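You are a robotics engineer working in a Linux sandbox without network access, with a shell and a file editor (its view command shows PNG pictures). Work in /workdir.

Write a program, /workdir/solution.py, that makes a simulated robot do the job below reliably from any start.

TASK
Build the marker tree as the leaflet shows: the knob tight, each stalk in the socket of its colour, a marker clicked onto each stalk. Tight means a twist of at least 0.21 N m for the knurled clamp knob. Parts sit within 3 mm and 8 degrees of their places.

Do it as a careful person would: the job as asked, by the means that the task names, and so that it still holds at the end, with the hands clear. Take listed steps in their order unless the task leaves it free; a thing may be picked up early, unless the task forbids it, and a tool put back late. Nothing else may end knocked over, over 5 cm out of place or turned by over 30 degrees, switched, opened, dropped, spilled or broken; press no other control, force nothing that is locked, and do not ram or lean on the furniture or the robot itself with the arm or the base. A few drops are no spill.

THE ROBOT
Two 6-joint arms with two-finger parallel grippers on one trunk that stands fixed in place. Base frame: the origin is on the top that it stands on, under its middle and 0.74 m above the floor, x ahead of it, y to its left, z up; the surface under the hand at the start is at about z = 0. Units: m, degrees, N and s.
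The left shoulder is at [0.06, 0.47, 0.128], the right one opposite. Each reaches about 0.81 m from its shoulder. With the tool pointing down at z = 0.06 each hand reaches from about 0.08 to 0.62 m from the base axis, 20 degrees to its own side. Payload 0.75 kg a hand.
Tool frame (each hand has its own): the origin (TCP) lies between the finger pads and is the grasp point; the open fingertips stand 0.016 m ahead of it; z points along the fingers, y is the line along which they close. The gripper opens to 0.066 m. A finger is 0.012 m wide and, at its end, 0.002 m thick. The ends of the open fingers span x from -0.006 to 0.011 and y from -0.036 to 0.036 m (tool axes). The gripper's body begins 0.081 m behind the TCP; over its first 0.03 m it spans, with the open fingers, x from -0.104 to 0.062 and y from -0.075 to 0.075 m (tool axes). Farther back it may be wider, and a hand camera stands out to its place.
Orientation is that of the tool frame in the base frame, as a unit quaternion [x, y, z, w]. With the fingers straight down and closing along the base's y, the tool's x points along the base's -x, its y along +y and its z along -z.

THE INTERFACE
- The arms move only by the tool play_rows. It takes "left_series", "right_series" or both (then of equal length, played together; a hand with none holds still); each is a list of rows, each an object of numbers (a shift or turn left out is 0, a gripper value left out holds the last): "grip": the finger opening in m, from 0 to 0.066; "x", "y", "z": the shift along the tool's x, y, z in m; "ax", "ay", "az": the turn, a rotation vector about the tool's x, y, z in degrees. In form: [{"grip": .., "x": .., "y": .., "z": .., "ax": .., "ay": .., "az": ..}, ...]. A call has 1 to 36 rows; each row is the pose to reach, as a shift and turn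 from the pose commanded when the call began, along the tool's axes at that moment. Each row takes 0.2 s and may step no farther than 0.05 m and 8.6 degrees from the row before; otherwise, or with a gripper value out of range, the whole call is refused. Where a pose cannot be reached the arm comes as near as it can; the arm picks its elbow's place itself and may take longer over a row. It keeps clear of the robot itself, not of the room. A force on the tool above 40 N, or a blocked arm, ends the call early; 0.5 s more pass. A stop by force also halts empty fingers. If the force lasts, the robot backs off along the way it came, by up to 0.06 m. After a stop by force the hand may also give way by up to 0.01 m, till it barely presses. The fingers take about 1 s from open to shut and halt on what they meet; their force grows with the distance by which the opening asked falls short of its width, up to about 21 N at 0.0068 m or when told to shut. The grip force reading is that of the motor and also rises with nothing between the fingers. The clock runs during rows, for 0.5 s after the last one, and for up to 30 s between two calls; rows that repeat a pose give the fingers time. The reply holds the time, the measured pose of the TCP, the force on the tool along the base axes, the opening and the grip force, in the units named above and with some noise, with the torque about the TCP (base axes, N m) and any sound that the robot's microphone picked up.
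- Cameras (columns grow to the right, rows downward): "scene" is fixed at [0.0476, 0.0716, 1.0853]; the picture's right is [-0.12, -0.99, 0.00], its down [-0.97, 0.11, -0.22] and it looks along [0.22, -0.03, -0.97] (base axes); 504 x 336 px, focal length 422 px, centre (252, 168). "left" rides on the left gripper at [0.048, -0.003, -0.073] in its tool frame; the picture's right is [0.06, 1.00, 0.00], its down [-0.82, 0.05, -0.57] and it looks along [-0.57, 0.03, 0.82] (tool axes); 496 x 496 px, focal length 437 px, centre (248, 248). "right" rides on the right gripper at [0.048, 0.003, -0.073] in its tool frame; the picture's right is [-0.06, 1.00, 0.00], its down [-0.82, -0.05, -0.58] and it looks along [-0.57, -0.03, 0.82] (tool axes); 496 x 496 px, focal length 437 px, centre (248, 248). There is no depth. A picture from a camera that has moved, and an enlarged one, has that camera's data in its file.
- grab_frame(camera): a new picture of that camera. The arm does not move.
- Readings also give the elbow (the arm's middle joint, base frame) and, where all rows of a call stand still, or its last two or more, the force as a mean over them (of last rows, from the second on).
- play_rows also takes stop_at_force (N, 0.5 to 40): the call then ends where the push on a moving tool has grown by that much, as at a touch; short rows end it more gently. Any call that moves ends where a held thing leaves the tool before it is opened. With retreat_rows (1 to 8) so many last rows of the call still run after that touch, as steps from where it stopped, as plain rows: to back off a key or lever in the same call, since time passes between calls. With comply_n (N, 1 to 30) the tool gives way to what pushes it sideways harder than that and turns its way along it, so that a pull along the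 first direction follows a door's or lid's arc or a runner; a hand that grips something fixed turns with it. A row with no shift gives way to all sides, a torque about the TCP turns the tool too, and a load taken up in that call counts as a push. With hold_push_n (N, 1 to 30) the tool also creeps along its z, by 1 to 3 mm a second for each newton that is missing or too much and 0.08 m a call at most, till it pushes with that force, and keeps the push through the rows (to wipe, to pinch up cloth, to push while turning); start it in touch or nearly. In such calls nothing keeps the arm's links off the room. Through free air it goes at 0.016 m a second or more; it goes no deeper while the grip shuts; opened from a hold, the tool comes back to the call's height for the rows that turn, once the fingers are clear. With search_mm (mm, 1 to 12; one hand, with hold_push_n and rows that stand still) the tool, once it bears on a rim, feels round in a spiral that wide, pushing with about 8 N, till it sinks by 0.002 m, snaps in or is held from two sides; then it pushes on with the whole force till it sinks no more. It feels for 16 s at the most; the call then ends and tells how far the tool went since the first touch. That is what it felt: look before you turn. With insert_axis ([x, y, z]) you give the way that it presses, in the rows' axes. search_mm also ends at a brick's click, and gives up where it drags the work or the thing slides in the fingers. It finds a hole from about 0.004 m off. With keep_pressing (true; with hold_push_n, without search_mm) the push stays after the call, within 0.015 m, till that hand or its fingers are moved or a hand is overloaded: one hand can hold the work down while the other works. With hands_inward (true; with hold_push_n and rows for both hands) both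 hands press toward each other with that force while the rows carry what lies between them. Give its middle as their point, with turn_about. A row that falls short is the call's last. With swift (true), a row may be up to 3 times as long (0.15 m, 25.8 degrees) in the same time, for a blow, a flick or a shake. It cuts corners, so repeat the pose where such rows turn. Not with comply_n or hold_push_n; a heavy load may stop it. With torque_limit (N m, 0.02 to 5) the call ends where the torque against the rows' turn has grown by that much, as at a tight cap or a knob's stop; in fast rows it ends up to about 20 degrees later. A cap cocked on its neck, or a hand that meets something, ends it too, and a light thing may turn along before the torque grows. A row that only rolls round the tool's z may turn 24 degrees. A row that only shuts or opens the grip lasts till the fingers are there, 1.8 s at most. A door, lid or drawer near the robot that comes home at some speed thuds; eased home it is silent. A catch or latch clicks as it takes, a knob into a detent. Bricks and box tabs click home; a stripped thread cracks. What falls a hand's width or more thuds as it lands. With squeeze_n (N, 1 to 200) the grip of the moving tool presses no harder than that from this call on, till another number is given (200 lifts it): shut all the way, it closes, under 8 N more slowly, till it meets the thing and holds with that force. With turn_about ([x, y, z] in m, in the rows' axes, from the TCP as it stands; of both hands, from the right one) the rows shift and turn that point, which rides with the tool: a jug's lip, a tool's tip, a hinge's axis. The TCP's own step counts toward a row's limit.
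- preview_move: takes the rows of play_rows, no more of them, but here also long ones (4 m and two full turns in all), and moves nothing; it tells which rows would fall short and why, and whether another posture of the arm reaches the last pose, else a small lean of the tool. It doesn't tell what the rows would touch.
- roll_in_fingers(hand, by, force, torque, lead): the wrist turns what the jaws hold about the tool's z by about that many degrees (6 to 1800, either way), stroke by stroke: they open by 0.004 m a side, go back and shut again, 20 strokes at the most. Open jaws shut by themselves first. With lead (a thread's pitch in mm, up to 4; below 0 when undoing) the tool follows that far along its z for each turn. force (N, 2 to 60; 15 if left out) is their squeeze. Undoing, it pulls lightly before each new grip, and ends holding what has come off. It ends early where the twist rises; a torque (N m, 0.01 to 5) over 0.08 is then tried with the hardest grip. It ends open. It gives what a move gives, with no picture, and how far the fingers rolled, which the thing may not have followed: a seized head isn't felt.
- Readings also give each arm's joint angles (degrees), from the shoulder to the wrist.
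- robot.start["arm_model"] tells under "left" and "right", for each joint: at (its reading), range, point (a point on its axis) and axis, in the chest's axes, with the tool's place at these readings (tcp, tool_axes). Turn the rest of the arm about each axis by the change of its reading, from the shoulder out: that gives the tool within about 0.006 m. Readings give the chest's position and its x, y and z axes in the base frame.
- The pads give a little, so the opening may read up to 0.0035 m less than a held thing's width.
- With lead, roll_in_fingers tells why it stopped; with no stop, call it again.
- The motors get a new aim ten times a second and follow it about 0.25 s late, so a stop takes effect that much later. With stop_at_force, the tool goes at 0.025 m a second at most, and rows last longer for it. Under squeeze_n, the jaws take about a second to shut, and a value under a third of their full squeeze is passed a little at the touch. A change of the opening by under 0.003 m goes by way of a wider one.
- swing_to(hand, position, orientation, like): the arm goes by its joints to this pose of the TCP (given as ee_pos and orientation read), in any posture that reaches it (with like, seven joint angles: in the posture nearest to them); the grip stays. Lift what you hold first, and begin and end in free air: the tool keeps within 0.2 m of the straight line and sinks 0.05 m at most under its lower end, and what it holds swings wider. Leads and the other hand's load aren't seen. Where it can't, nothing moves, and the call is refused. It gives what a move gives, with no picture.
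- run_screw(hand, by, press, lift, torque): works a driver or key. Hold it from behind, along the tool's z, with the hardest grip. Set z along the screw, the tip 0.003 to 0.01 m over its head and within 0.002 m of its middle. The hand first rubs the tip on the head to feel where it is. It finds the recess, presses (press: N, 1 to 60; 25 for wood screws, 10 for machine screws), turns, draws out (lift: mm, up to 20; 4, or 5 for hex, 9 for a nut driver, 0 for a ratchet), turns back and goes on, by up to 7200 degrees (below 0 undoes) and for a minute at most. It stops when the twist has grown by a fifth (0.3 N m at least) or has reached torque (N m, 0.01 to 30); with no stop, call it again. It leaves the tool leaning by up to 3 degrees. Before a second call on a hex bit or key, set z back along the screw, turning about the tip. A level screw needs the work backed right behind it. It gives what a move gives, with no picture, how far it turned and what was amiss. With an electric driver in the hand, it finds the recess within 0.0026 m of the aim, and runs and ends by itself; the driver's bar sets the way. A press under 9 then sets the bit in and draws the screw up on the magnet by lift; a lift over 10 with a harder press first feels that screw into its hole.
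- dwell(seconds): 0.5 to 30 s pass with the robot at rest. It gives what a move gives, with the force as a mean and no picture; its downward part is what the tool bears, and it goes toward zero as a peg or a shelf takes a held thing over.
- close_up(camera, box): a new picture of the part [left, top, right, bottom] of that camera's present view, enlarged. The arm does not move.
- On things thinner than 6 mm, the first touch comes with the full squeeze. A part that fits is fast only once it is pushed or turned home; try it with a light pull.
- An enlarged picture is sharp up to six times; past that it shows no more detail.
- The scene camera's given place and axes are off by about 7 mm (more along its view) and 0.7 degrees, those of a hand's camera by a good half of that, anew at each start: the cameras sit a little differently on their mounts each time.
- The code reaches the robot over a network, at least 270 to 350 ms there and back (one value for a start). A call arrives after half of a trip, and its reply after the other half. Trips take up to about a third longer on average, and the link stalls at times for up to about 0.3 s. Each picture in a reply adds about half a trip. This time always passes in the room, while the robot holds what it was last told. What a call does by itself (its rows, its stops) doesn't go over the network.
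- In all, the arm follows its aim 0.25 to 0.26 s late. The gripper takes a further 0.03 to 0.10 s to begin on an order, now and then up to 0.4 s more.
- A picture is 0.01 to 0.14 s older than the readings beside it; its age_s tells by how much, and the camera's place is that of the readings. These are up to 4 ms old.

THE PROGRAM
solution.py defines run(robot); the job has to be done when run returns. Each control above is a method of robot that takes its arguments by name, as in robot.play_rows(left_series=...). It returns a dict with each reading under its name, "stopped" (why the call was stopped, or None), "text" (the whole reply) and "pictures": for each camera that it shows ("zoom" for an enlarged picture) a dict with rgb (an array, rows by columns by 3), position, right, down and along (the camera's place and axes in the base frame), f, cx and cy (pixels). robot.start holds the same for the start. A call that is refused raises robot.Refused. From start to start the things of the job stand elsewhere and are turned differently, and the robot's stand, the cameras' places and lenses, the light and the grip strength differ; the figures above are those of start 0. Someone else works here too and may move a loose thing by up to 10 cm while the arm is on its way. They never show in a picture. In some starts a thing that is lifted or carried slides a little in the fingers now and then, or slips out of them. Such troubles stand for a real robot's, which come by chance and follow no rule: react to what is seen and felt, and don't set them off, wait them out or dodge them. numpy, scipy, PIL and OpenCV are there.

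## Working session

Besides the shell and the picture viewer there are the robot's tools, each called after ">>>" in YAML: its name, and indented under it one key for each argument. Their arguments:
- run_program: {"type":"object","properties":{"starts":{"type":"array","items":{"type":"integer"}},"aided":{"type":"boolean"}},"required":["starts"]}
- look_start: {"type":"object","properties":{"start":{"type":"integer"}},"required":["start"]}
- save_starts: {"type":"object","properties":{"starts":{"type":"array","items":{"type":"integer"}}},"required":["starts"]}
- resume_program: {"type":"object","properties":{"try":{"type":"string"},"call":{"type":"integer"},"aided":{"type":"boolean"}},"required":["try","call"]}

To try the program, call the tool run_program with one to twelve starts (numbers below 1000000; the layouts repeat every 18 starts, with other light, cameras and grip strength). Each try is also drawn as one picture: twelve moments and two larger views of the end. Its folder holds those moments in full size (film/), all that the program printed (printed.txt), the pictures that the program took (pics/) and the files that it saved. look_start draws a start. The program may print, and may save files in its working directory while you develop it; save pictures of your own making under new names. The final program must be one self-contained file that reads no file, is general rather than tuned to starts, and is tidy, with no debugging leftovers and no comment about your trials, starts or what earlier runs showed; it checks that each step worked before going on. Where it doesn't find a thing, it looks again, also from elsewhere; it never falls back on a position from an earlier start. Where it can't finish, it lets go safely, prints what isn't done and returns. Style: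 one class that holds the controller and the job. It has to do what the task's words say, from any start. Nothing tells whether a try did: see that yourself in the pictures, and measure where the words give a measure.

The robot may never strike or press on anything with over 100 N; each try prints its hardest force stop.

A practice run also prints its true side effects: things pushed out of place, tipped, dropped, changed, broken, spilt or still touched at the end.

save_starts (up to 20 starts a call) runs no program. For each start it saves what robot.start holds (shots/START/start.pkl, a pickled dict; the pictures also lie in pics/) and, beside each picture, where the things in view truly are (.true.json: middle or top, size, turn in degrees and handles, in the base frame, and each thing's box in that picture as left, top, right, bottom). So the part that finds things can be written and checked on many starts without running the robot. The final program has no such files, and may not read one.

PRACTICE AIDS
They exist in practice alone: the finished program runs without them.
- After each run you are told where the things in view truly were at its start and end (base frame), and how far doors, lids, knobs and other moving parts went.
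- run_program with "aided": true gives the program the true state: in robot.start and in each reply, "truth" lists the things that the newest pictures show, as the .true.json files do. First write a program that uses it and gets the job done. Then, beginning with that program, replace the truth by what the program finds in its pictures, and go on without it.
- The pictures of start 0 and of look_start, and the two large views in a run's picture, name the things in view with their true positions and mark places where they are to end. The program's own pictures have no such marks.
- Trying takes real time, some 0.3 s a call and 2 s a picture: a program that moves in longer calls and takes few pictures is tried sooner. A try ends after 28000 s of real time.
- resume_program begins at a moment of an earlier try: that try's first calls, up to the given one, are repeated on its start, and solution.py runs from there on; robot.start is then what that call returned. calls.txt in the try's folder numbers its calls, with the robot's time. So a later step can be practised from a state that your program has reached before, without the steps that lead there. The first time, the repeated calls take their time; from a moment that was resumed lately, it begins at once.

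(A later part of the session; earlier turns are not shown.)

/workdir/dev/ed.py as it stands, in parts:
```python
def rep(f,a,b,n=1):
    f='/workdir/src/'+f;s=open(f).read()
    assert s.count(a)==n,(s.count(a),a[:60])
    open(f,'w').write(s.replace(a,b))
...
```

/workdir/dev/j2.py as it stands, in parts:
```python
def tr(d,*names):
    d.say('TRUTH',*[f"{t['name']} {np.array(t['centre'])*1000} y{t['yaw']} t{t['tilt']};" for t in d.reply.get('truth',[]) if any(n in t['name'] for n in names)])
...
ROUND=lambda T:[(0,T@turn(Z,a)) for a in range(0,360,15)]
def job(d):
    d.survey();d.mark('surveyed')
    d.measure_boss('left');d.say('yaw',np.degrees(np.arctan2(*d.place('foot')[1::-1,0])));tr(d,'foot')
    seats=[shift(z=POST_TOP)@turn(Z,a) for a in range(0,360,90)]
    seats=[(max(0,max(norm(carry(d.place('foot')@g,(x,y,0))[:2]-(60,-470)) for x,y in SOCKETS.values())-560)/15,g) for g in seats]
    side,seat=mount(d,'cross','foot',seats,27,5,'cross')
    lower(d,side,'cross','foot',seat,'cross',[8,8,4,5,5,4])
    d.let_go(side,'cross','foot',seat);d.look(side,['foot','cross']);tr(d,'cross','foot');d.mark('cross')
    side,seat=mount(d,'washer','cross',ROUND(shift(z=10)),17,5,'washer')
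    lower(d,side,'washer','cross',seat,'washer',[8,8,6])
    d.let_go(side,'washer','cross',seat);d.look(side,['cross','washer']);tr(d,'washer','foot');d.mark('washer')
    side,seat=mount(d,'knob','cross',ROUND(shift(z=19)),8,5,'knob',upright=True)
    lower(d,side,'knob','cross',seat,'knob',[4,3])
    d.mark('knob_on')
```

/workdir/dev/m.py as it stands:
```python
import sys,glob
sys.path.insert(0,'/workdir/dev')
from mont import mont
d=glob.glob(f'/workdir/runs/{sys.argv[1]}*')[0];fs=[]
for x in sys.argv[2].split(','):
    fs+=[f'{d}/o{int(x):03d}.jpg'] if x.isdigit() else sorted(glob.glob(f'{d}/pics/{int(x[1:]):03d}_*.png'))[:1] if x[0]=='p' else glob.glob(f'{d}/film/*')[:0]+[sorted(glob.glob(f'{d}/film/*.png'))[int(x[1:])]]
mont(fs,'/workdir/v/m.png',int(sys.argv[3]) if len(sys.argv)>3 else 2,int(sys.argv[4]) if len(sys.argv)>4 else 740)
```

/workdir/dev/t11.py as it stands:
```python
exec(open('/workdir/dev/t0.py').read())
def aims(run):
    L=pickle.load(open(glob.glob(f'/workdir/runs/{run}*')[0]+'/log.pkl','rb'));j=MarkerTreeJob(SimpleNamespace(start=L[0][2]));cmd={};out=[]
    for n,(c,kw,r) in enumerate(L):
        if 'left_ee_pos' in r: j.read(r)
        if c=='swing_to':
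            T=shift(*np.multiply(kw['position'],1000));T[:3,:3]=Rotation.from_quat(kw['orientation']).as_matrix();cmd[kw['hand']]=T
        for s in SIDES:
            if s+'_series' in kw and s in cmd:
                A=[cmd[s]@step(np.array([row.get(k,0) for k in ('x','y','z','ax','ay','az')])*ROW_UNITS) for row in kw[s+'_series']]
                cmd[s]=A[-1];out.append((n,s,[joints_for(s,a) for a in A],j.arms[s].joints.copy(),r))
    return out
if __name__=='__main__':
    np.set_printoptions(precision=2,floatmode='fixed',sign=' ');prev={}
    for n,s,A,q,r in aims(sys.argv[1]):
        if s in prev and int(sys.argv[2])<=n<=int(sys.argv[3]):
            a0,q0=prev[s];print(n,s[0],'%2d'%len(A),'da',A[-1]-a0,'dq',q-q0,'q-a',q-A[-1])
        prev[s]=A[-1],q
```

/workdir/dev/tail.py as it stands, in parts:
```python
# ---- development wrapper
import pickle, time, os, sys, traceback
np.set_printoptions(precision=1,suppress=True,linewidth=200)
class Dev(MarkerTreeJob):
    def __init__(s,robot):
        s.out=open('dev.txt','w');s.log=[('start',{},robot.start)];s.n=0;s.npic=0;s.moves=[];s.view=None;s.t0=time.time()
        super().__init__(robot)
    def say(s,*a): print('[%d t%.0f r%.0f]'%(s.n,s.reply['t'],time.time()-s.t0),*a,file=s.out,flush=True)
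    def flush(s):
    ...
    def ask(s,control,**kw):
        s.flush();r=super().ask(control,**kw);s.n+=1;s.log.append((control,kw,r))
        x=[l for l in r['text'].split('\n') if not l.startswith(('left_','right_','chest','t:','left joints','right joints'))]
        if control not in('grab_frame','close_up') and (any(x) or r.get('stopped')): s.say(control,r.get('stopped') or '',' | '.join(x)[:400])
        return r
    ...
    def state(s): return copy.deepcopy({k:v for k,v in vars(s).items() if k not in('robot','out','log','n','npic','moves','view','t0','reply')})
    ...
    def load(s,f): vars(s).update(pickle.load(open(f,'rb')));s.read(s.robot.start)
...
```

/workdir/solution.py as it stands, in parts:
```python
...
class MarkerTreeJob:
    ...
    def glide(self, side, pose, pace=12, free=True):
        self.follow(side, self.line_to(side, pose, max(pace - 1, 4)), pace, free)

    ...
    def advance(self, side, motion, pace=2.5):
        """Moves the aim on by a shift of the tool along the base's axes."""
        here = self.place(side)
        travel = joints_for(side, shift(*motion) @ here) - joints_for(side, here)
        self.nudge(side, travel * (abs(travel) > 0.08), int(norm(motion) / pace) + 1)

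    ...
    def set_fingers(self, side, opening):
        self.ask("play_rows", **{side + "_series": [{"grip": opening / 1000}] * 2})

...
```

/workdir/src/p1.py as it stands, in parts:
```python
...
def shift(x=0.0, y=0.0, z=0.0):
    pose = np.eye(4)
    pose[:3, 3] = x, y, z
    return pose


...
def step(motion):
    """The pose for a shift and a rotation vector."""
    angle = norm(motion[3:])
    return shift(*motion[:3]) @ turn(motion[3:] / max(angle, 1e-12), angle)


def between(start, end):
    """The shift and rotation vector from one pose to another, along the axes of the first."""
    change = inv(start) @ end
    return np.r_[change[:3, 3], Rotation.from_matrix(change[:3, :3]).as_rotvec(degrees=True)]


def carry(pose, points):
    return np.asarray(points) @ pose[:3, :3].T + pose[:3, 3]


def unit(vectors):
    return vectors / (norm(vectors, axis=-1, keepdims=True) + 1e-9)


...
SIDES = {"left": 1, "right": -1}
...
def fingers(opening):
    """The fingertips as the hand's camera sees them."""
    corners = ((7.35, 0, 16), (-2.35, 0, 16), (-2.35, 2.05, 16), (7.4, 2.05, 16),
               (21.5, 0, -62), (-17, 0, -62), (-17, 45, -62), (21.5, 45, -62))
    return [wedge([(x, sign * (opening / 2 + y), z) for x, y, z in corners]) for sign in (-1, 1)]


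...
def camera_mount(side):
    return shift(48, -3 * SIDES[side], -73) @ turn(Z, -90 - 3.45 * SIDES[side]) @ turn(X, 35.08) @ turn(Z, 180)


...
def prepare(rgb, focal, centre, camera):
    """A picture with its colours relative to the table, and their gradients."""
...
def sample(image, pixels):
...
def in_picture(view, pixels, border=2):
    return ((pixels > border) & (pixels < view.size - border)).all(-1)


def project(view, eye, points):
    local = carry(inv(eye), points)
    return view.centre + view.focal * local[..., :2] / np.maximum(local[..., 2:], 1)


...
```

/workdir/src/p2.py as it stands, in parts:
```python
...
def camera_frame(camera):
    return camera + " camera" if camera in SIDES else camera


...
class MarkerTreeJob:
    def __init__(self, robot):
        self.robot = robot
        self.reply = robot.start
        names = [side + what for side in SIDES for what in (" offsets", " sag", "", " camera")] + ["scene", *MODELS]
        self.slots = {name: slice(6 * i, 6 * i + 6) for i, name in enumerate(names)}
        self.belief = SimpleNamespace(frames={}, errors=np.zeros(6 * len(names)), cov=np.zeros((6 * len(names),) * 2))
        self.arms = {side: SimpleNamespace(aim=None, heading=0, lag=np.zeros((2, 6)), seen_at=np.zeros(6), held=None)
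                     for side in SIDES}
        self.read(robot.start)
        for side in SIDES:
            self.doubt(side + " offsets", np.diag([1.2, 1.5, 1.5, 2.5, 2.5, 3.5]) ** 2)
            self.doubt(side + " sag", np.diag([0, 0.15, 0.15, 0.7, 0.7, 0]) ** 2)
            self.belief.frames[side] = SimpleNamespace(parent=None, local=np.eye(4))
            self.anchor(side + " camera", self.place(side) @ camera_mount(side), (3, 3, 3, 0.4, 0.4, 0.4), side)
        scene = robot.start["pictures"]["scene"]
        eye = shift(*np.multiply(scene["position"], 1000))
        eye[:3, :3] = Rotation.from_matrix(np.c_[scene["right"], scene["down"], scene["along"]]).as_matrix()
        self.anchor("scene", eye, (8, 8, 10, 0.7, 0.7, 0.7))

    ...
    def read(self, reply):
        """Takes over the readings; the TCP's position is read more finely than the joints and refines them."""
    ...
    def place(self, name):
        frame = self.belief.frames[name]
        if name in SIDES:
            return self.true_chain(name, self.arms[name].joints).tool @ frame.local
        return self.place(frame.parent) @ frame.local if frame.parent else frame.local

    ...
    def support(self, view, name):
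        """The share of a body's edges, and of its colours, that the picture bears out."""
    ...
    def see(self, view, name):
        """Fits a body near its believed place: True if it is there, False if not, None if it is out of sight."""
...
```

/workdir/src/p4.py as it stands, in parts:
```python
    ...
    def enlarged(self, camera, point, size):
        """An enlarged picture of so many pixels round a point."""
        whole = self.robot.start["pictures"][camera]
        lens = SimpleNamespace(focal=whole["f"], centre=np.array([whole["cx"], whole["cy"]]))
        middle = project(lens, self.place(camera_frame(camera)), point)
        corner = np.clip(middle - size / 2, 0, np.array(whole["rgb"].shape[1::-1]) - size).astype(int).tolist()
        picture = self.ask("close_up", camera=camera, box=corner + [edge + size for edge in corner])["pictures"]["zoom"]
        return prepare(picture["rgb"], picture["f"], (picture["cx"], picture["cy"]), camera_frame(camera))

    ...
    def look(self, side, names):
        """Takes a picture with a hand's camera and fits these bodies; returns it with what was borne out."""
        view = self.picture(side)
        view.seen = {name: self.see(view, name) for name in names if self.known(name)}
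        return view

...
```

```bash
cd /workdir; python3 dev/m.py 009_start4 37,39 2 740; cp v/m.png v/a.png; python3 dev/m.py 009_start2 72,75 2 740; python3 -c "
import cv2,numpy as np
cv2.imwrite('v/m.png',np.vstack([cv2.imread('v/a.png'),cv2.imread('v/m.png')]))"; tail -3 runs/009_start4/dev.txt | cut -c1-250; tail -3 runs/009_start2/dev.txt | cut -c1-250; python3 dev/t11.py 009_start4 38 43; grep -E 'see . (left|right)' runs/009_start4/dev.txt runs/009_start2/dev.txt | cut -c1-140
```

```text
[43 t143 r212] left offsets [-1.4 -1.3 -0.6  2.8  2.8 -1.3] sag [ 0.    0.07 -0.01 -0.91  0.32  0.  ] cam [ 0.1 -6.2 -2.9  0.3  0.5  0.1] lag [-0.06 -0.03 -0.14 -0.08  0.03 -0.06 -0.07 -0.06 -0.27 -0.09 -0.04  0.02]
[43 t143 r212] right offsets [ 0.   0.2 -0.1 -0.5  1.3 -2.2] sag [ 0.   -0.05 -0.03  0.81 -0.3   0.  ] cam [-2.7  3.9  4.6  0.3 -0.4  0.2] lag [ 0.06  0.04  0.04  0.08  0.05 -0.04 -0.08 -0.22 -0.17 -0.15  0.03 -0.01]
[43 t143 r212] foot:[157.1  18.5   1. ] cross:[322.6 389.5  -0. ] washer:[316.   42.4  -1.1] knob:[269.3 -47.8  -0.3] rack:[ 240.  -211.9   -0.5] leaflet:[455.8  16.9   9.9] red:[ 273.6 -237.     5.5] yellow:[ 272.2 -185.1    5.6] blue:[ 275.1 -289. 
[75 t178 r272] left offsets [ 0.1 -0.2  0.6 -2.8  0.7 -4.1] sag [ 0.   -0.   -0.24  0.13 -0.18  0.  ] cam [-0.4  2.2 -0.2  0.4 -0.6 -0. ] lag [-0.04  0.22 -0.03  0.07 -0.04 -0.12  0.   -0.07 -0.13 -0.07 -0.12 -0.2 ]
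[75 t178 r272] right offsets [ 0.7 -0.4  0.1 -1.1 -1.9  6.3] sag [ 0.    0.07 -0.   -0.02  0.18  0.  ] cam [-0.1 -2.6  3.3  0.4 -0.1 -0.1] lag [ 0.03  0.1   0.16 -0.04 -0.1  -0.    0.03 -0.01 -0.04 -0.02  0.04 -0.05]
[75 t178 r272] foot:[225.5 -30.9   0.8] cross:[225.5 -30.9  49.6] washer:[374.8 290.5  29.1] knob:[440.1 108.2  -0.1] rack:[ 246.2 -268.3   -0.3] leaflet:[509.2 102.8  12.4] red:[ 271.5 -301.8    5.7] yellow:[ 284.7 -251.5    5.8] blue:[ 258.4 -352.1
38 l  6 da [  0.37   6.98   8.11   0.05 -15.10   0.31] dq [  0.20   6.93   8.15   0.00 -15.24   0.50] q-a [-0.31  0.50  0.50  0.05 -0.11 -0.02]
40 l  7 da [ 0.10  4.30  2.15 -0.01 -6.42 -0.03] dq [ 0.43  3.99  1.45 -0.19 -5.53  0.00] q-a [ 0.01  0.19 -0.20 -0.13  0.78  0.00]
41 l  1 da [ 0.00  0.87  0.61 -0.00 -0.64  0.00] dq [ 0.08 -0.08  0.14 -0.11 -0.28  0.10] q-a [ 0.10 -0.76 -0.67 -0.23  1.14  0.10]
42 l  1 da [ 0.00  0.56  0.31 -0.04 -0.34  0.00] dq [ 0.01 -0.02  0.06  0.00 -0.11  0.00] q-a [ 0.11 -1.34 -0.92 -0.19  1.37  0.10]
43 l  1 da [-0.00  0.57  0.27 -0.04 -0.26 -0.00] dq [ 0.08 -0.14  0.01 -0.01 -0.22  0.10] q-a [ 0.19 -2.04 -1.18 -0.16  1.41  0.20]
runs/009_start4/dev.txt:[16 t52 r104]   see r right True sup 0.90 chi 6 [ 5.1  3.9 -2.2 -0.2 -0.3 -0.1] [123.5 -64.  252.5]
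runs/009_start4/dev.txt:[18 t64 r121]   see r right True sup 1.00 chi 2 [ 0.1 -0.2  0.5  0.  -0.2 -0.3] [201.8   3.7 182.4]
runs/009_start4/dev.txt:[20 t74 r133]   see r right True sup 0.99 chi 0 [ 0.  0.  0.  0. -0. -0.] [142.6  29.3 194.8]
runs/009_start4/dev.txt:[22 t81 r142]   see r right True sup 1.00 chi 0 [-0.  0.  0.  0. -0.  0.] [ 183.8 -327.4  224.3]
runs/009_start4/dev.txt:[25 t95 r159]   see l left False sup 0.66 chi 10 [ 0. -0.  0.  0. -0. -0.] [134.  110.1 257.1]
runs/009_start4/dev.txt:[27 t103 r169]   see l left False sup 0.77 chi 4 [-0.  0.  0.  0. -0. -0.] [152.9  15.4 192.6]
runs/009_start4/dev.txt:[29 t111 r178]   see l left False sup 0.69 chi 5 [ 0.  0.  0. -0. -0.  0.] [200.6  61.8 183. ]
runs/009_start4/dev.txt:[31 t118 r185]   see l left False sup 0.72 chi 7 [0. 0. 0. 0. 0. 0.] [186.7 327.  224.1]
runs/009_start2/dev.txt:[16 t51 r106]   see r right True sup 0.99 chi 6 [-0.7  0.3 -4.3  0.1 -0.9  0.1] [ 168.5 -109.1  253.8]
runs/009_start2/dev.txt:[18 t60 r120]   see r right True sup 0.97 chi 1 [-0.   0.   0.1  0.  -0.1  0. ] [262.7 -72.9 181.8]
runs/009_start2/dev.txt:[20 t67 r128]   see r right True sup 0.98 chi 0 [-0.   0.   0.   0.  -0.1  0. ] [164.2 -27.1 181. ]
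runs/009_start2/dev.txt:[22 t72 r133]   see r right True sup 1.00 chi 0 [-0. -0.  0. -0. -0.  0.] [ 185.5 -324.2  224.2]
runs/009_start2/dev.txt:[25 t84 r145]   see l left True sup 0.97 chi 5 [ 1.2  1.2  1.1 -0.5 -0.6 -0.3] [203.5  57.8 255. ]
runs/009_start2/dev.txt:[27 t90 r152]   see l left True sup 0.96 chi 1 [-0.  -0.   0.1 -0.1 -0.2 -0.1] [169.5 -16.9 182.9]
runs/009_start2/dev.txt:[29 t97 r160]   see l left True sup 0.90 chi 0 [-0.  -0.   0.1 -0.  -0.1 -0. ] [269.7   9.3 182.4]
runs/009_start2/dev.txt:[31 t103 r167]   see l left True sup 0.95 chi 0 [-0. -0.  0. -0. -0. -0.] [184.4 325.4 224.8]
```

View /workdir/v/m.png

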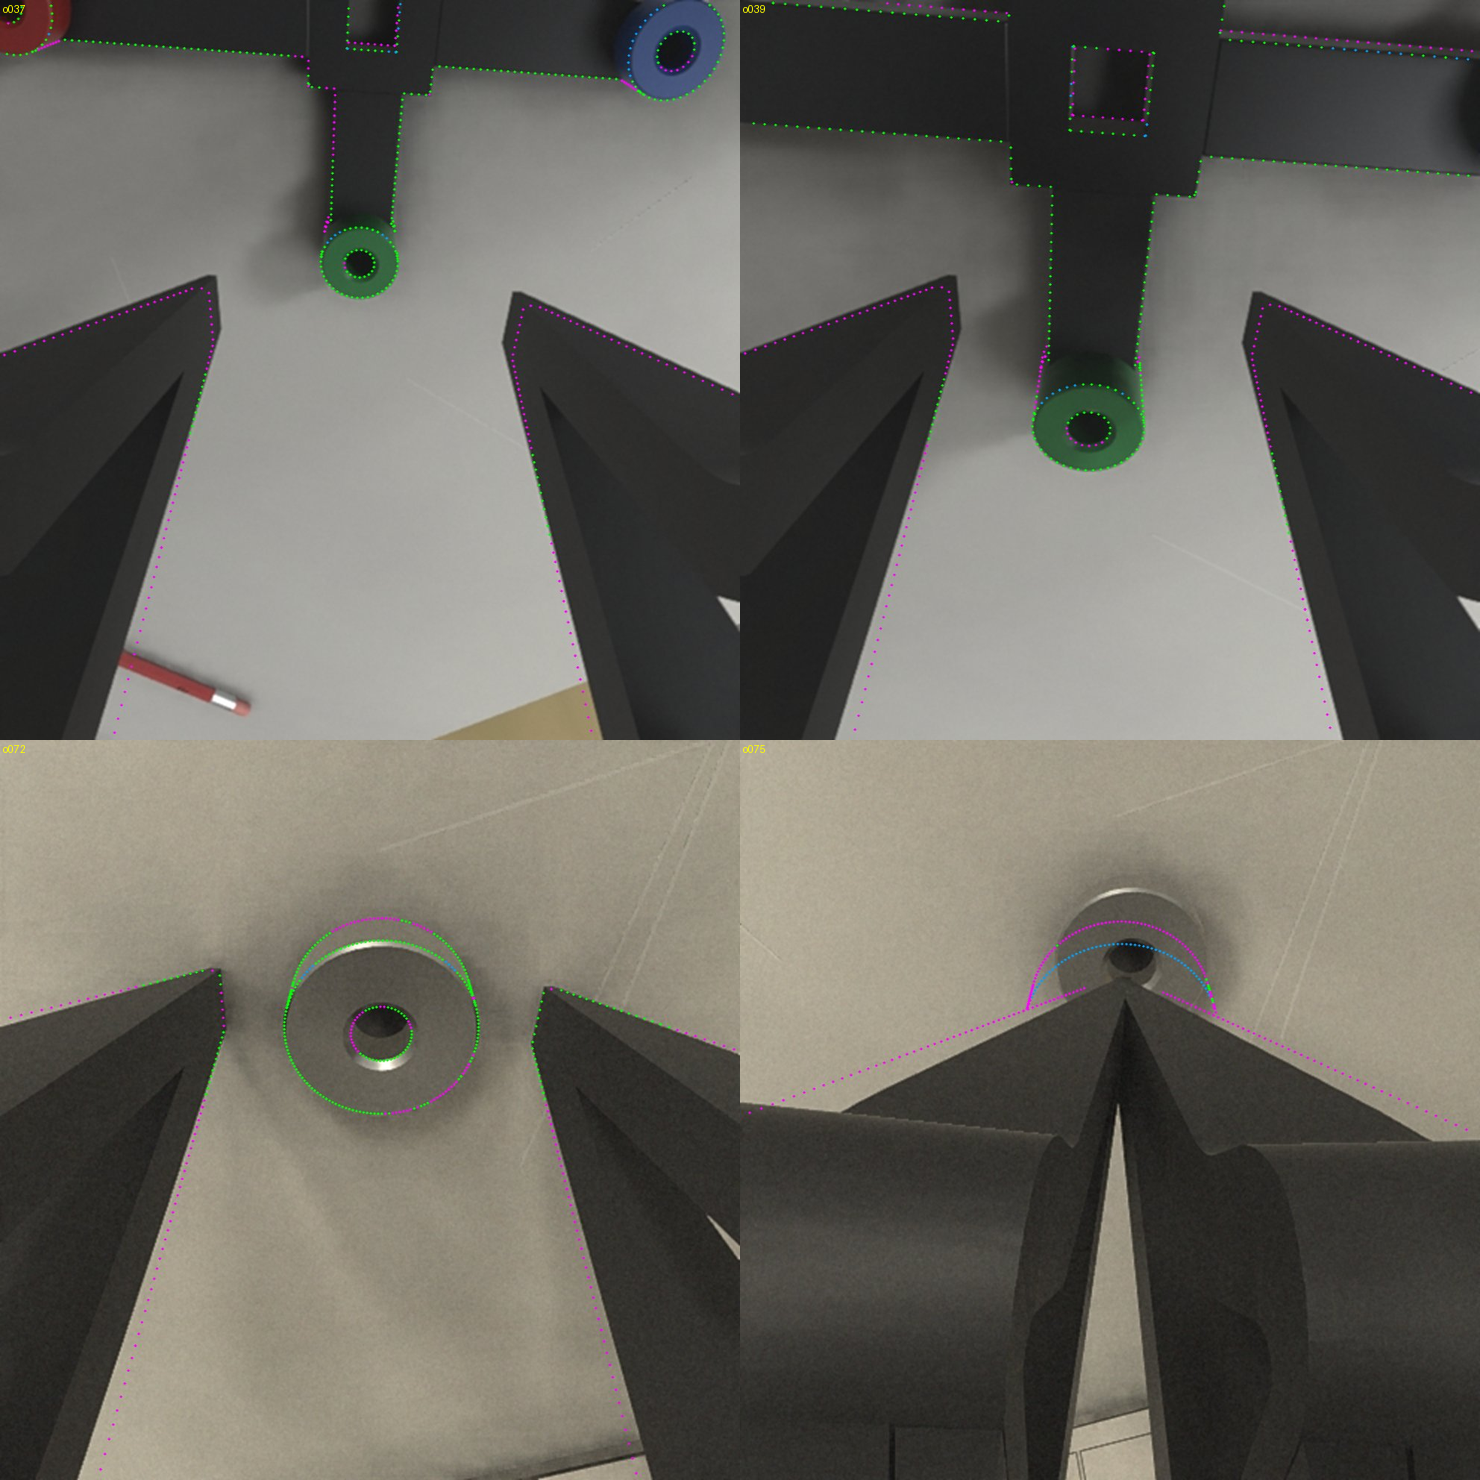

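```bash
cd /workdir; export OMP_NUM_THREADS=1 OPENBLAS_NUM_THREADS=1; cat > dev/t12.py <<'E'
exec(open('/workdir/dev/t0.py').read())
L=pickle.load(open('/workdir/runs/009_start2/log.pkl','rb'))
ims=[]
for n in (31,68,75):
    p=L[n][2]['pictures']['left']['rgb'].astype(np.float32);p=np.clip((p/p.mean()*.55)**.6*255,0,255).astype(np.uint8)
    ims.append(cv2.resize(p[120:330],None,fx=3,fy=2.4,interpolation=cv2.INTER_CUBIC));print(L[n-1][2]['left_gripper_width'])
cv2.imwrite('/workdir/v/m.png',np.vstack(ims)[...,::-1])
for n in range(69,76): print(n,L[n][0],L[n][2].get('left_gripper_width'),L[n][2].get('left_grip_force'),L[n][2].get('stopped'),[l for l in L[n][2]['text'].split('\n') if not l.startswith(('left','right','chest','t:'))])
E
python3 dev/t12.py
```

```text
0.066
0.0483
0.0
69 play_rows 0.0483 0.2 None []
70 play_rows 0.0483 0.0 None []
71 play_rows 0.0483 0.0 None []
72 grab_frame None None None ['taken']
73 play_rows 0.0258 33.2 None []
74 play_rows 0.0 25.4 None []
75 grab_frame None None None ['taken']
```

View /workdir/v/m.png

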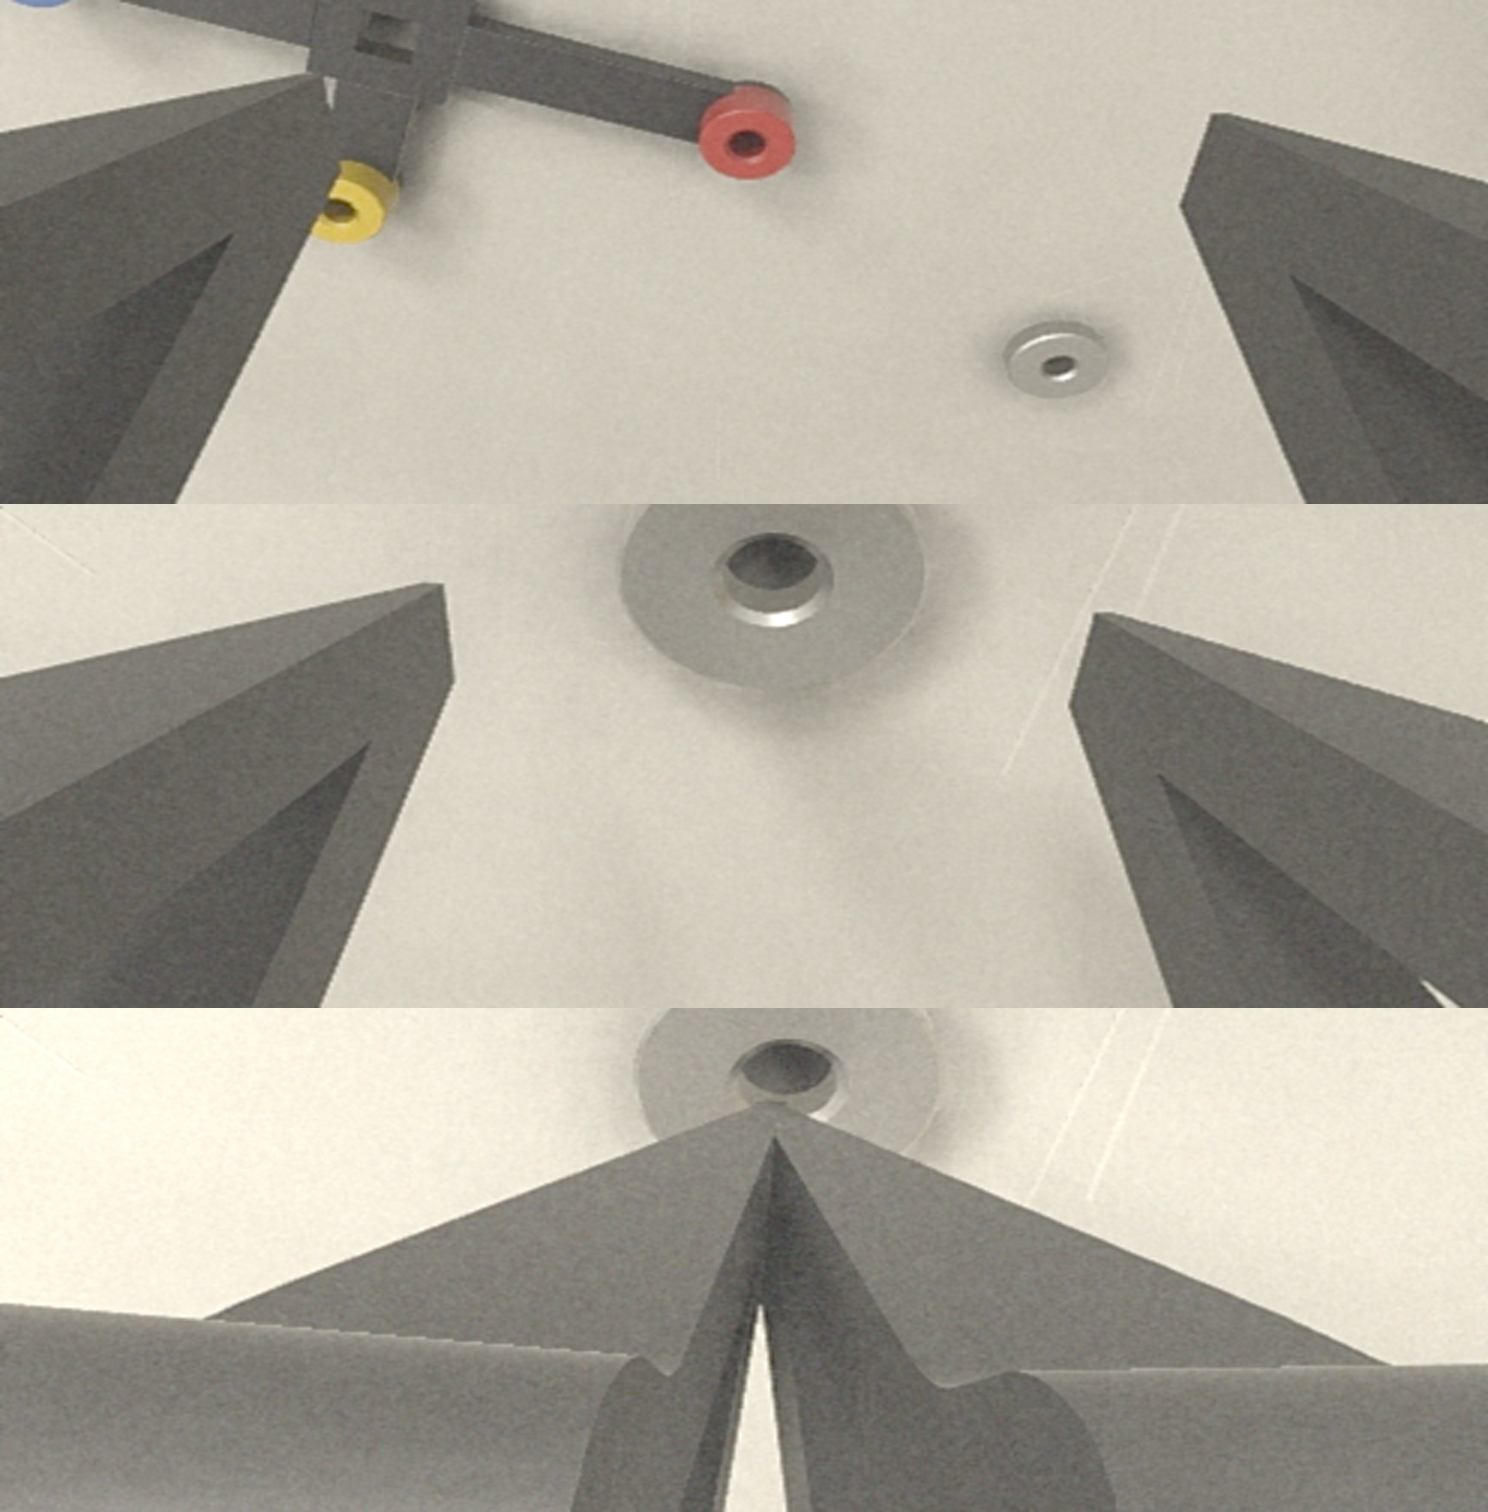

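```bash
cd /workdir; export OMP_NUM_THREADS=1 OPENBLAS_NUM_THREADS=1; cat > dev/t13.py <<'E'
exec(open('/workdir/dev/t0.py').read())
from scipy.optimize import least_squares
from scipy.sparse import lil_matrix
pics=[];cams={}
def add(key,side,p,op):
    v=prepare(p['rgb'],p['f'],(p['cx'],p['cy']),side);v.field=v.rgb=None;v.slope=v.slope[...,[0,3]].copy();v.tone=None
    pics.append((cams.setdefault((key,side),len(cams)),side,v,op))
for s in range(18):
    st=pickle.load(open(f'/workdir/shots/{s}/start.pkl','rb'))
    for side in SIDES: add(s,side,st['pictures'][side],st[side+'_gripper_width']*1000)
for s,ns in ((0,(37,39,42,45,47,67,69,74,76,107,121,123)),(2,(37,39,45,66,68,72,75)),(3,(37,39,45)),(4,(37,39))):
    L=pickle.load(open(f'/workdir/runs/009_start{s}/log.pkl','rb'))
    for n in ns:
        while L[n][0]!='grab_frame': n+=1
        add(s,'left',L[n][2]['pictures']['left'],L[n-1][2]['left_gripper_width']*1000)
def lines(g,op):
    xa,xb,y0,t,cx,cy,dx,dy=g;P=[];D=[];S=[]
    for sg in(1,-1):
        for a,b,n,s in (((xa+1,y0,16),(xb-1,y0,16),6,1),((xb+cx*2,y0+t+cy*2,14),(xb+cx*32,y0+t+cy*32,-16),14,1),((xa+dx*40,y0+dy*40,-24),(xa+dx*2,y0+dy*2,14),14,1)):
            p=np.linspace(a,b,n)+(0,op/2,0);p[:,1]*=sg;P.append(p);D.append(np.tile(unit(p[-1]-p[0]),(n,1)));S+=[sg]*n
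    return np.vstack(P),np.vstack(D),np.array(S)
def proj(g,c,pic):
    k,side,v,op=pic;P,D,S=lines(g,op);eye=camera_mount(side)@step(c);px=project(v,eye,P);n=unit(project(v,eye,P+.05*D)-px)[:,::-1]*(1,-1)*S[:,None]
    return px,n
def search(pic,px,n,reach):
    v=pic[2];o=np.arange(-reach,reach+.01,.25);sp=px[:,None]+n[:,None]*o[:,None];s=(sample(v.slope,sp)*n[:,None]).sum(2)
    i=s.argmax(1);ok=(s.max(1)>.025)&in_picture(v,px,6)&(i>0)&(i<len(o)-1)
    return px+n*o[i][:,None],ok
g=np.array([-2.35,7.35,0,2.05,.18,.55,-.188,0]);C=np.zeros((len(cams),6))
# coarse search per camera
for (key,side),k in cams.items():
    pic=[p for p in pics if p[0]==k][0];best=(-9,)
    for c in itertools.product(np.arange(-9,9.1,.75),np.arange(-9,9.1,.75),np.arange(-10,10.1,2)):
        px,n=proj(g,np.r_[c,0,0,0],pic) if c[0]==-9 or True else 0
        s=np.clip((sample(pic[2].slope,px)*n).sum(1),-.03,.03).mean();best=max(best,(s,c))
    C[k,:3]=best[1]
pickle.dump(C,open('/tmp/C0.pkl','wb'))
for reach in (10,8,6,4,3,2):
    obs=[]
    for pic in pics:
        px,n=proj(g,C[pic[0]],pic);q,ok=search(pic,px,n,reach);obs.append((q,n,ok))
    def res(x):
        gg,CC=x[:8],x[8:].reshape(-1,6)
        return np.concatenate([((proj(gg,CC[p[0]],p)[0]-q)*n).sum(1)*ok/.5 for p,(q,n,ok) in zip(pics,obs)]+[(CC/(3,3,3,.4,.4,.4)).ravel()*.5])
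    S=lil_matrix((68*len(pics)+C.size,8+C.size));S[:68*len(pics),:8]=1
    for i,p in enumerate(pics): S[68*i:68*i+68,8+6*p[0]:14+6*p[0]]=1
    for i in range(C.size): S[68*len(pics)+i,8+i]=1
    r=least_squares(res,np.r_[g,C.ravel()],loss='soft_l1',jac_sparsity=S,x_scale='jac',max_nfev=25);g,C=r.x[:8],r.x[8:].reshape(-1,6)
    print(reach,np.round(g,3).tolist(),np.median(abs(r.fun[r.fun!=0])))
np.set_printoptions(precision=2)
print(C.mean(0),C.std(0))
for i,(p,o) in enumerate(zip(pics,obs)):
    f=r.fun[68*i:68*i+68]
    if i>=36 or o[2].mean()<.6: print(list(cams)[p[0]],p[3],'ok %.2f rms %.2f'%(o[2].mean(),f[o[2]].std()*.5),C[p[0]])
pickle.dump((g,C,cams),open('/workdir/dev/fing.pkl','wb'))
E
time python3 dev/t13.py
```

```text
10 [-2.52, 7.52, 0.026, 1.411, 0.214, 0.388, -0.319, 0.078] 0.36404166686267203
8 [-2.452, 7.491, 0.039, 1.705, 0.209, 0.412, -0.351, 0.095] 0.35704528514990974
6 [-2.463, 7.52, 0.037, 1.577, 0.204, 0.428, -0.353, 0.096] 0.3740313847574257
4 [-2.395, 7.622, 0.059, 1.454, 0.204, 0.429, -0.355, 0.097] 0.3982789808170404
3 [-2.342, 7.711, 0.072, 1.365, 0.202, 0.434, -0.353, 0.096] 0.4102061402519875
2 [-2.209, 7.72, 0.051, 1.747, 0.201, 0.436, -0.355, 0.097] 0.4048533986186502
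[-0.19 -0.1   0.29 -0.04 -0.01 -0.01] [2.02 2.63 4.8  0.22 0.33 0.19]
(0, 'left') 48.0 ok 0.94 rms 0.22 [-2.86  1.78  0.91 -0.11  0.37  0.01]
(0, 'left') 48.0 ok 0.94 rms 0.23 [-2.86  1.78  0.91 -0.11  0.37  0.01]
(0, 'left') 48.0 ok 0.94 rms 0.25 [-2.86  1.78  0.91 -0.11  0.37  0.01]
(0, 'left') 17.5 ok 0.76 rms 0.28 [-2.86  1.78  0.91 -0.11  0.37  0.01]
(0, 'left') 17.5 ok 0.87 rms 0.49 [-2.86  1.78  0.91 -0.11  0.37  0.01]
(0, 'left') 47.5 ok 0.88 rms 0.24 [-2.86  1.78  0.91 -0.11  0.37  0.01]
(0, 'left') 47.5 ok 0.94 rms 0.24 [-2.86  1.78  0.91 -0.11  0.37  0.01]
(0, 'left') 26.700000000000003 ok 0.90 rms 0.40 [-2.86  1.78  0.91 -0.11  0.37  0.01]
(0, 'left') 26.700000000000003 ok 0.66 rms 0.44 [-2.86  1.78  0.91 -0.11  0.37  0.01]
(0, 'left') 49.6 ok 0.94 rms 0.28 [-2.86  1.78  0.91 -0.11  0.37  0.01]
(0, 'left') 28.2 ok 0.81 rms 0.25 [-2.86  1.78  0.91 -0.11  0.37  0.01]
(0, 'left') 28.2 ok 0.71 rms 0.33 [-2.86  1.78  0.91 -0.11  0.37  0.01]
(2, 'left') 47.9 ok 0.93 rms 0.22 [-0.88  1.39 -1.17 -0.1  -0.38  0.05]
(2, 'left') 47.9 ok 0.96 rms 0.23 [-0.88  1.39 -1.17 -0.1  -0.38  0.05]
(2, 'left') 17.3 ok 0.76 rms 0.32 [-0.88  1.39 -1.17 -0.1  -0.38  0.05]
(2, 'left') 48.300000000000004 ok 0.96 rms 0.23 [-0.88  1.39 -1.17 -0.1  -0.38  0.05]
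(2, 'left') 48.300000000000004 ok 0.96 rms 0.22 [-0.88  1.39 -1.17 -0.1  -0.38  0.05]
(2, 'left') 48.300000000000004 ok 0.96 rms 0.24 [-0.88  1.39 -1.17 -0.1  -0.38  0.05]
(2, 'left') 0.0 ok 0.18 rms 1.57 [-0.88  1.39 -1.17 -0.1  -0.38  0.05]
(3, 'left') 48.0 ok 0.90 rms 0.23 [ 0.05  3.04  7.3   0.08  0.34 -0.3 ]
(3, 'left') 48.0 ok 0.90 rms 0.23 [ 0.05  3.04  7.3   0.08  0.34 -0.3 ]
(3, 'left') 17.4 ok 0.76 rms 0.37 [ 0.05  3.04  7.3   0.08  0.34 -0.3 ]
(4, 'left') 48.0 ok 1.00 rms 0.23 [-0.57 -3.31 -9.27  0.54  0.88  0.19]
(4, 'left') 48.0 ok 1.00 rms 0.24 [-0.57 -3.31 -9.27  0.54  0.88  0.19]
real	3m31.632s
user	3m30.072s
sys	0m0.766s
```

```bash
cd /workdir; python3 dev/m.py 009_start0 54,61,97,134 2 740
```

```text
(no output)
```

View /workdir/v/m.png

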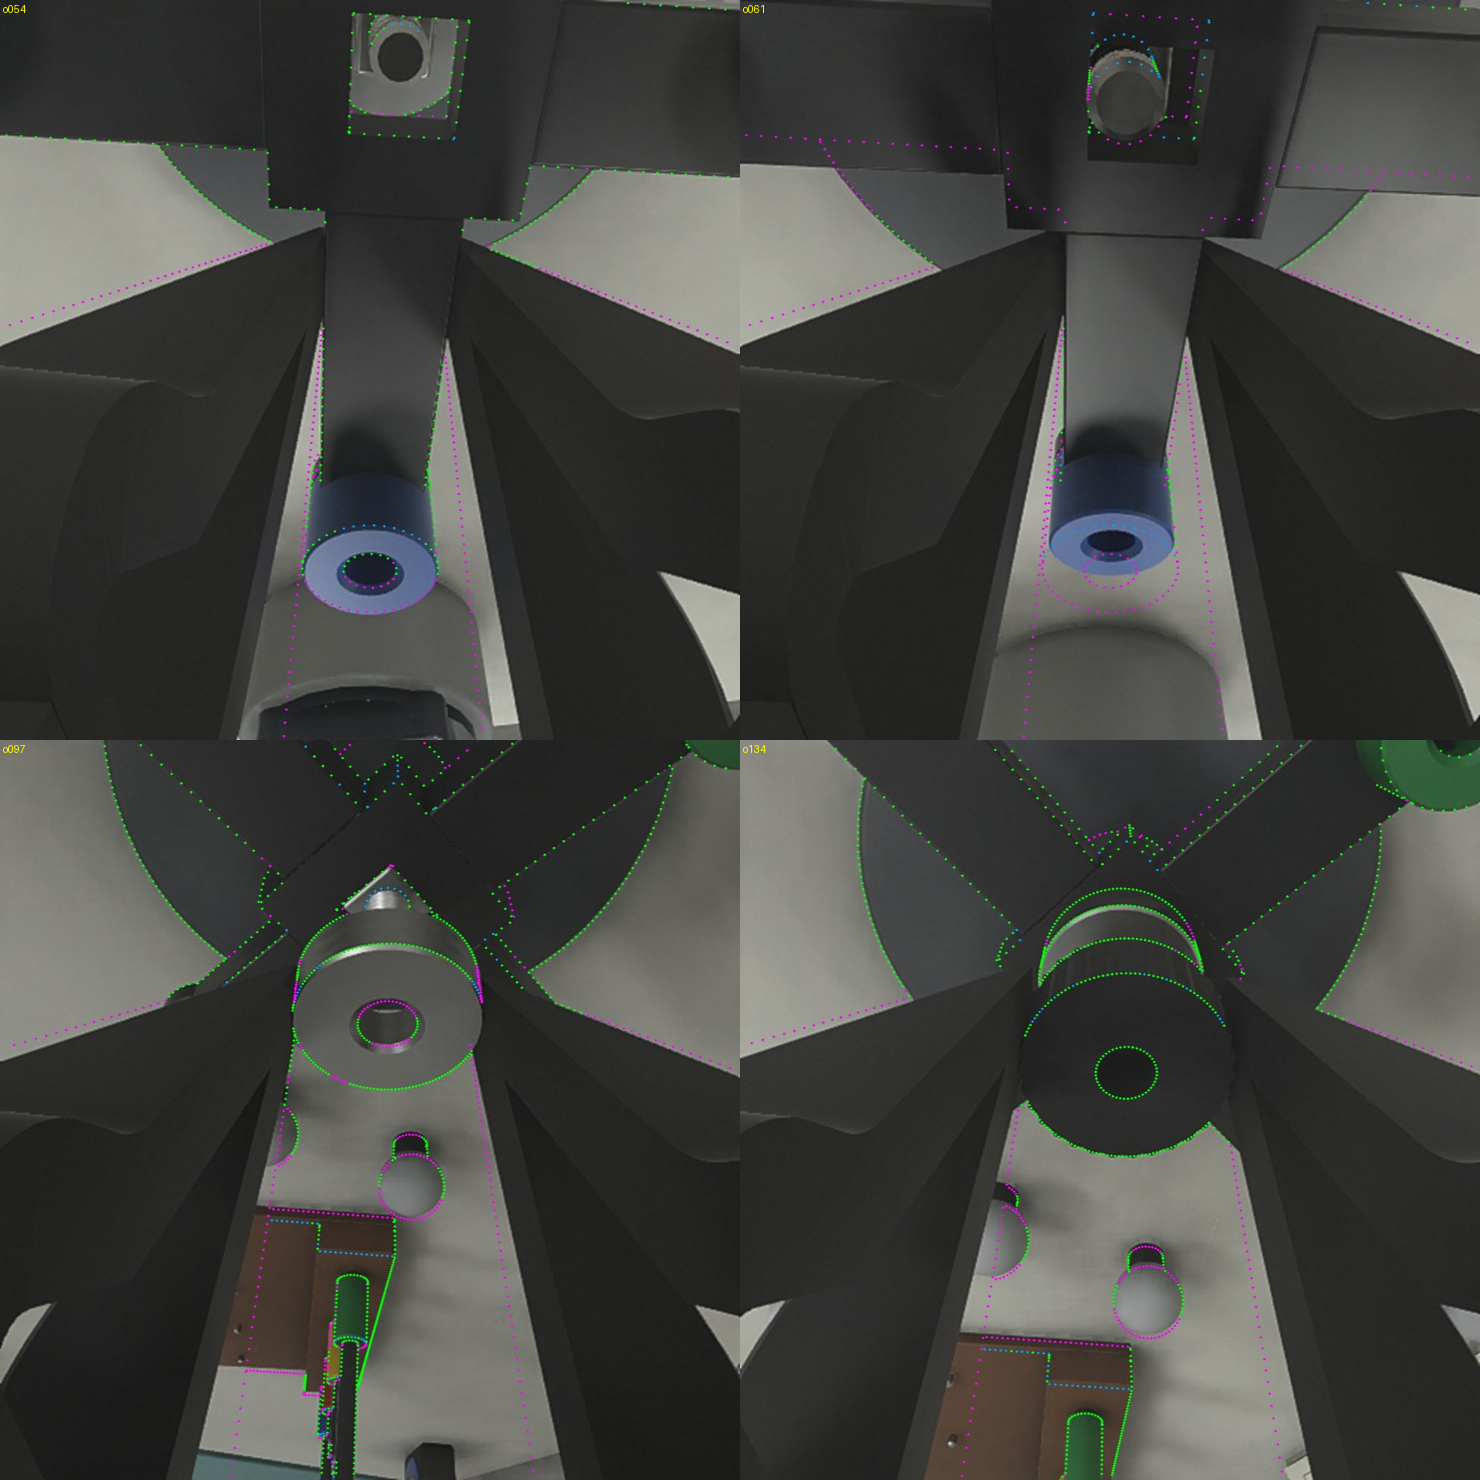

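```bash
cd /workdir; export PYTHONPATH=/workdir/dev OMP_NUM_THREADS=1 OPENBLAS_NUM_THREADS=1; python3 - <<'E'
from ed import *
rep('p1.py','''    corners = ((7.35, 0, 16), (-2.35, 0, 16), (-2.35, 2.05, 16), (7.4, 2.05, 16),
               (21.5, 0, -62), (-17, 0, -62), (-17, 45, -62), (21.5, 45, -62))''','''    corners = ((7.65, 0, 16), (-2.35, 0, 16), (-2.35, 1.65, 16), (7.65, 1.65, 16),
               (23.4, 7.6, -62), (-30, 7.6, -62), (-30, 35.6, -62), (23.4, 35.6, -62))''')
rep('p2.py','(3, 3, 3, 0.4, 0.4, 0.4), side)','(3, 3, 5.5, 0.4, 0.4, 0.4), side)')
rep('p2.py','''        scene = robot.start["pictures"]["scene"]
''','''        self.lenses = {camera: SimpleNamespace(focal=picture["f"], centre=np.array([picture["cx"], picture["cy"]]),
                                               size=np.array(picture["rgb"].shape[1::-1]))
                       for camera, picture in robot.start["pictures"].items()}
        scene = robot.start["pictures"]["scene"]
''')
between('p4.py','        whole = self.robot.start["pictures"][camera]','        picture = self.ask("close_up"','''        lens = self.lenses[camera]
        middle = project(lens, self.place(camera_frame(camera)), point)
        corner = np.clip(middle - size / 2, 0, lens.size - size).astype(int).tolist()
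''')
s=open('/workdir/dev/tail.py').read()
s=s.replace("""        super().__init__(robot)
""","""        if STATES:
            key=[k for k in STATES if k is None or abs(k-robot.start['t'])<.06][0];vars(s).update(pickle.loads(zlib.decompress(base64.b64decode(STATES[key]))));s.robot=robot;s.reply=robot.start
            if 'left_ee_pos' in robot.start: s.read(robot.start)
        else: super().__init__(robot)
""").replace("import pickle, time,","import base64, zlib, pickle, time,")
open('/workdir/dev/tail.py','w').write(s)
E
cat > dev/build.sh <<'E'
#!/bin/bash
# build.sh [job [state.pkl ...]]
cd /workdir; if [ -z "$1" ]; then cat src/p?.py > solution.py; else cat src/p[1-8].py dev/tail.py dev/lib.py dev/$1.py > solution.py; shift
python3 - "$@" >> solution.py <<'P'
import sys,zlib,base64
print('STATES=',{None:base64.b64encode(zlib.compress(open(f,'rb').read())).decode() for f in sys.argv[1:]})
P
fi; python3 -m py_compile solution.py
E
python3 - <<'E'
s=open('/workdir/dev/j2.py').read();i=s.index('def job(d)')
open('/workdir/dev/lib.py','w').write(s[:i]);open('/workdir/dev/j2.py','w').write(s[i:])
E
cat > dev/t9.py <<'E'
exec(open('/workdir/dev/t0.py').read())
g,C,cams=pickle.load(open('/workdir/dev/fing.pkl','rb'));np.set_printoptions(precision=2)
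def test(st,s,side,p,tag=''):
    j=MarkerTreeJob(SimpleNamespace(start=st));v=prepare(p['rgb'],p['f'],(p['cx'],p['cy']),side+' camera');r=j.see(v,side)
    a=carry(inv(j.belief.frames[side+' camera'].local),(2.5,0,16));b=carry(inv(camera_mount(side)@step(C[cams[s,side]])),(2.5,0,16))
    if not r or norm(a-b)>.4 or tag: print(tag,s,side,r,'%.2f'%j.support(v,side),a-b)
for s in range(18):
    st=pickle.load(open(f'/workdir/shots/{s}/start.pkl','rb'))
    for side in SIDES: test(st,s,side,st['pictures'][side])
for s in (0,4):
    L=pickle.load(open(f'/workdir/runs/009_start{s}/log.pkl','rb'))
    for n in (16,18,20,22,25,27,29,31): side=L[n][1]['camera'];test(L[0][2],s,side,L[n][2]['pictures'][side],n)
E
python3 dev/t9.py
cat > dev/j3.py <<'E'
def job(d):
    side='left';arm=d.arms[side]
    d.look(side,[]);tr(d,'washer');T=d.place(side)
    for k,dz in enumerate((0,0,-1.5,2)):
        d.set_fingers(side,0);d.look(side,[]);tr(d,'washer');d.say('open',arm.opening,d.place(side)[:3,3])
        d.ask('dwell',seconds=2);d.say('open',arm.opening)
        for h in (4,4,10):
            d.advance(side,h*Z);d.look(side,[]);tr(d,'washer');d.say('open',arm.opening,d.place(side)[:3,3])
        if arm.opening<10: d.set_fingers(side,48)
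        d.glide(side,shift(z=dz)@T);d.set_fingers(side,48);d.say('again',d.place(side)[:3,3]-T[:3,3])
E
bash dev/build.sh j3 runs/009_start2/s072.pkl; sed -n 70,74p runs/009_start2/calls.txt
```

```text
70 171.8 s play_rows
71 172.8 s play_rows
72 173.2 s grab_frame
73 175.3 s play_rows
74 178.2 s play_rowsTraceback (most recent call last):
  File "/workdir/dev/t9.py", line 1, in <module>
    exec(open('/workdir/dev/t0.py').read())
    ~~~~^^^^^^^^^^^^^^^^^^^^^^^^^^^^^^^^^^^
  File "<string>", line 3, in <module>
  File "<string>", line 11, in <module>
ModuleNotFoundError: No module named 'cv2'
```

>>> resume_program:
  try: "009_start2"
  call: 72
  aided: true

```text
start 2: the program ran to its end; ended at 237 s after 45 calls; force stops 0; side effects: none; picture: runs/010_start2/film.png
truly, at the start (base frame, m): marker foot middle [0.221, -0.033, 0.038], turned -91.0 degrees; marker cross middle [0.182, 0.232, 0.011], turned 34.0 degrees; thick washer middle [0.373, 0.285, 0.005], turned 5.0 degrees; marker stalk middle [0.264, -0.303, 0.04], turned -105.0 degrees; marker stalk middle [0.291, -0.202, 0.07], turned -105.0 degrees; marker stalk middle [0.25, -0.353, 0.06], turned -105.0 degrees; marker stalk middle [0.278, -0.252, 0.05], turned -105.0 degrees; knurled clamp knob middle [0.436, 0.103, 0.008], turned 33.0 degrees; reflecting marker middle [0.224, -0.126, 0.016], turned 90.0 degrees; reflecting marker middle [0.332, -0.011, 0.016], turned 33.0 degrees; reflecting marker middle [0.384, -0.41, 0.016], turned -37.0 degrees; reflecting marker middle [0.46, -0.106, 0.016], turned 50.0 degrees; marker rack middle [0.239, -0.269, 0.01], turned -105.0 degrees; pencil middle [0.645, 0.475, 0.004], turned -78.0 degrees; tape measure middle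 [0.625, -0.475, 0.033], turned -70.0 degrees; leaflet middle [0.604, 0.097, 0.133], turned -91.0 degrees
truly, at the end (base frame, m): marker foot middle [0.221, -0.033, 0.038], turned -91.0 degrees; marker cross middle [0.217, -0.026, 0.061], turned 90.0 degrees; thick washer middle [0.371, 0.286, 0.005], turned 5.0 degrees; marker stalk middle [0.264, -0.303, 0.04], turned -105.0 degrees; marker stalk middle [0.291, -0.202, 0.07], turned -105.0 degrees; marker stalk middle [0.25, -0.353, 0.06], turned -105.0 degrees; marker stalk middle [0.278, -0.252, 0.05], turned -105.0 degrees; knurled clamp knob middle [0.436, 0.103, 0.008], turned 33.0 degrees; reflecting marker middle [0.224, -0.126, 0.016], turned 90.0 degrees; reflecting marker middle [0.332, -0.011, 0.016], turned 33.0 degrees; reflecting marker middle [0.384, -0.41, 0.016], turned -37.0 degrees; reflecting marker middle [0.46, -0.106, 0.016], turned 50.0 degrees; leaflet middle [0.604, 0.097, 0.133], turned -91.0 degrees; pencil middle [0.645, 0.475, 0.004], turned -78.0 degrees; marker rack middle [0.239, -0.269, 0.01], turned -105.0 degrees
```

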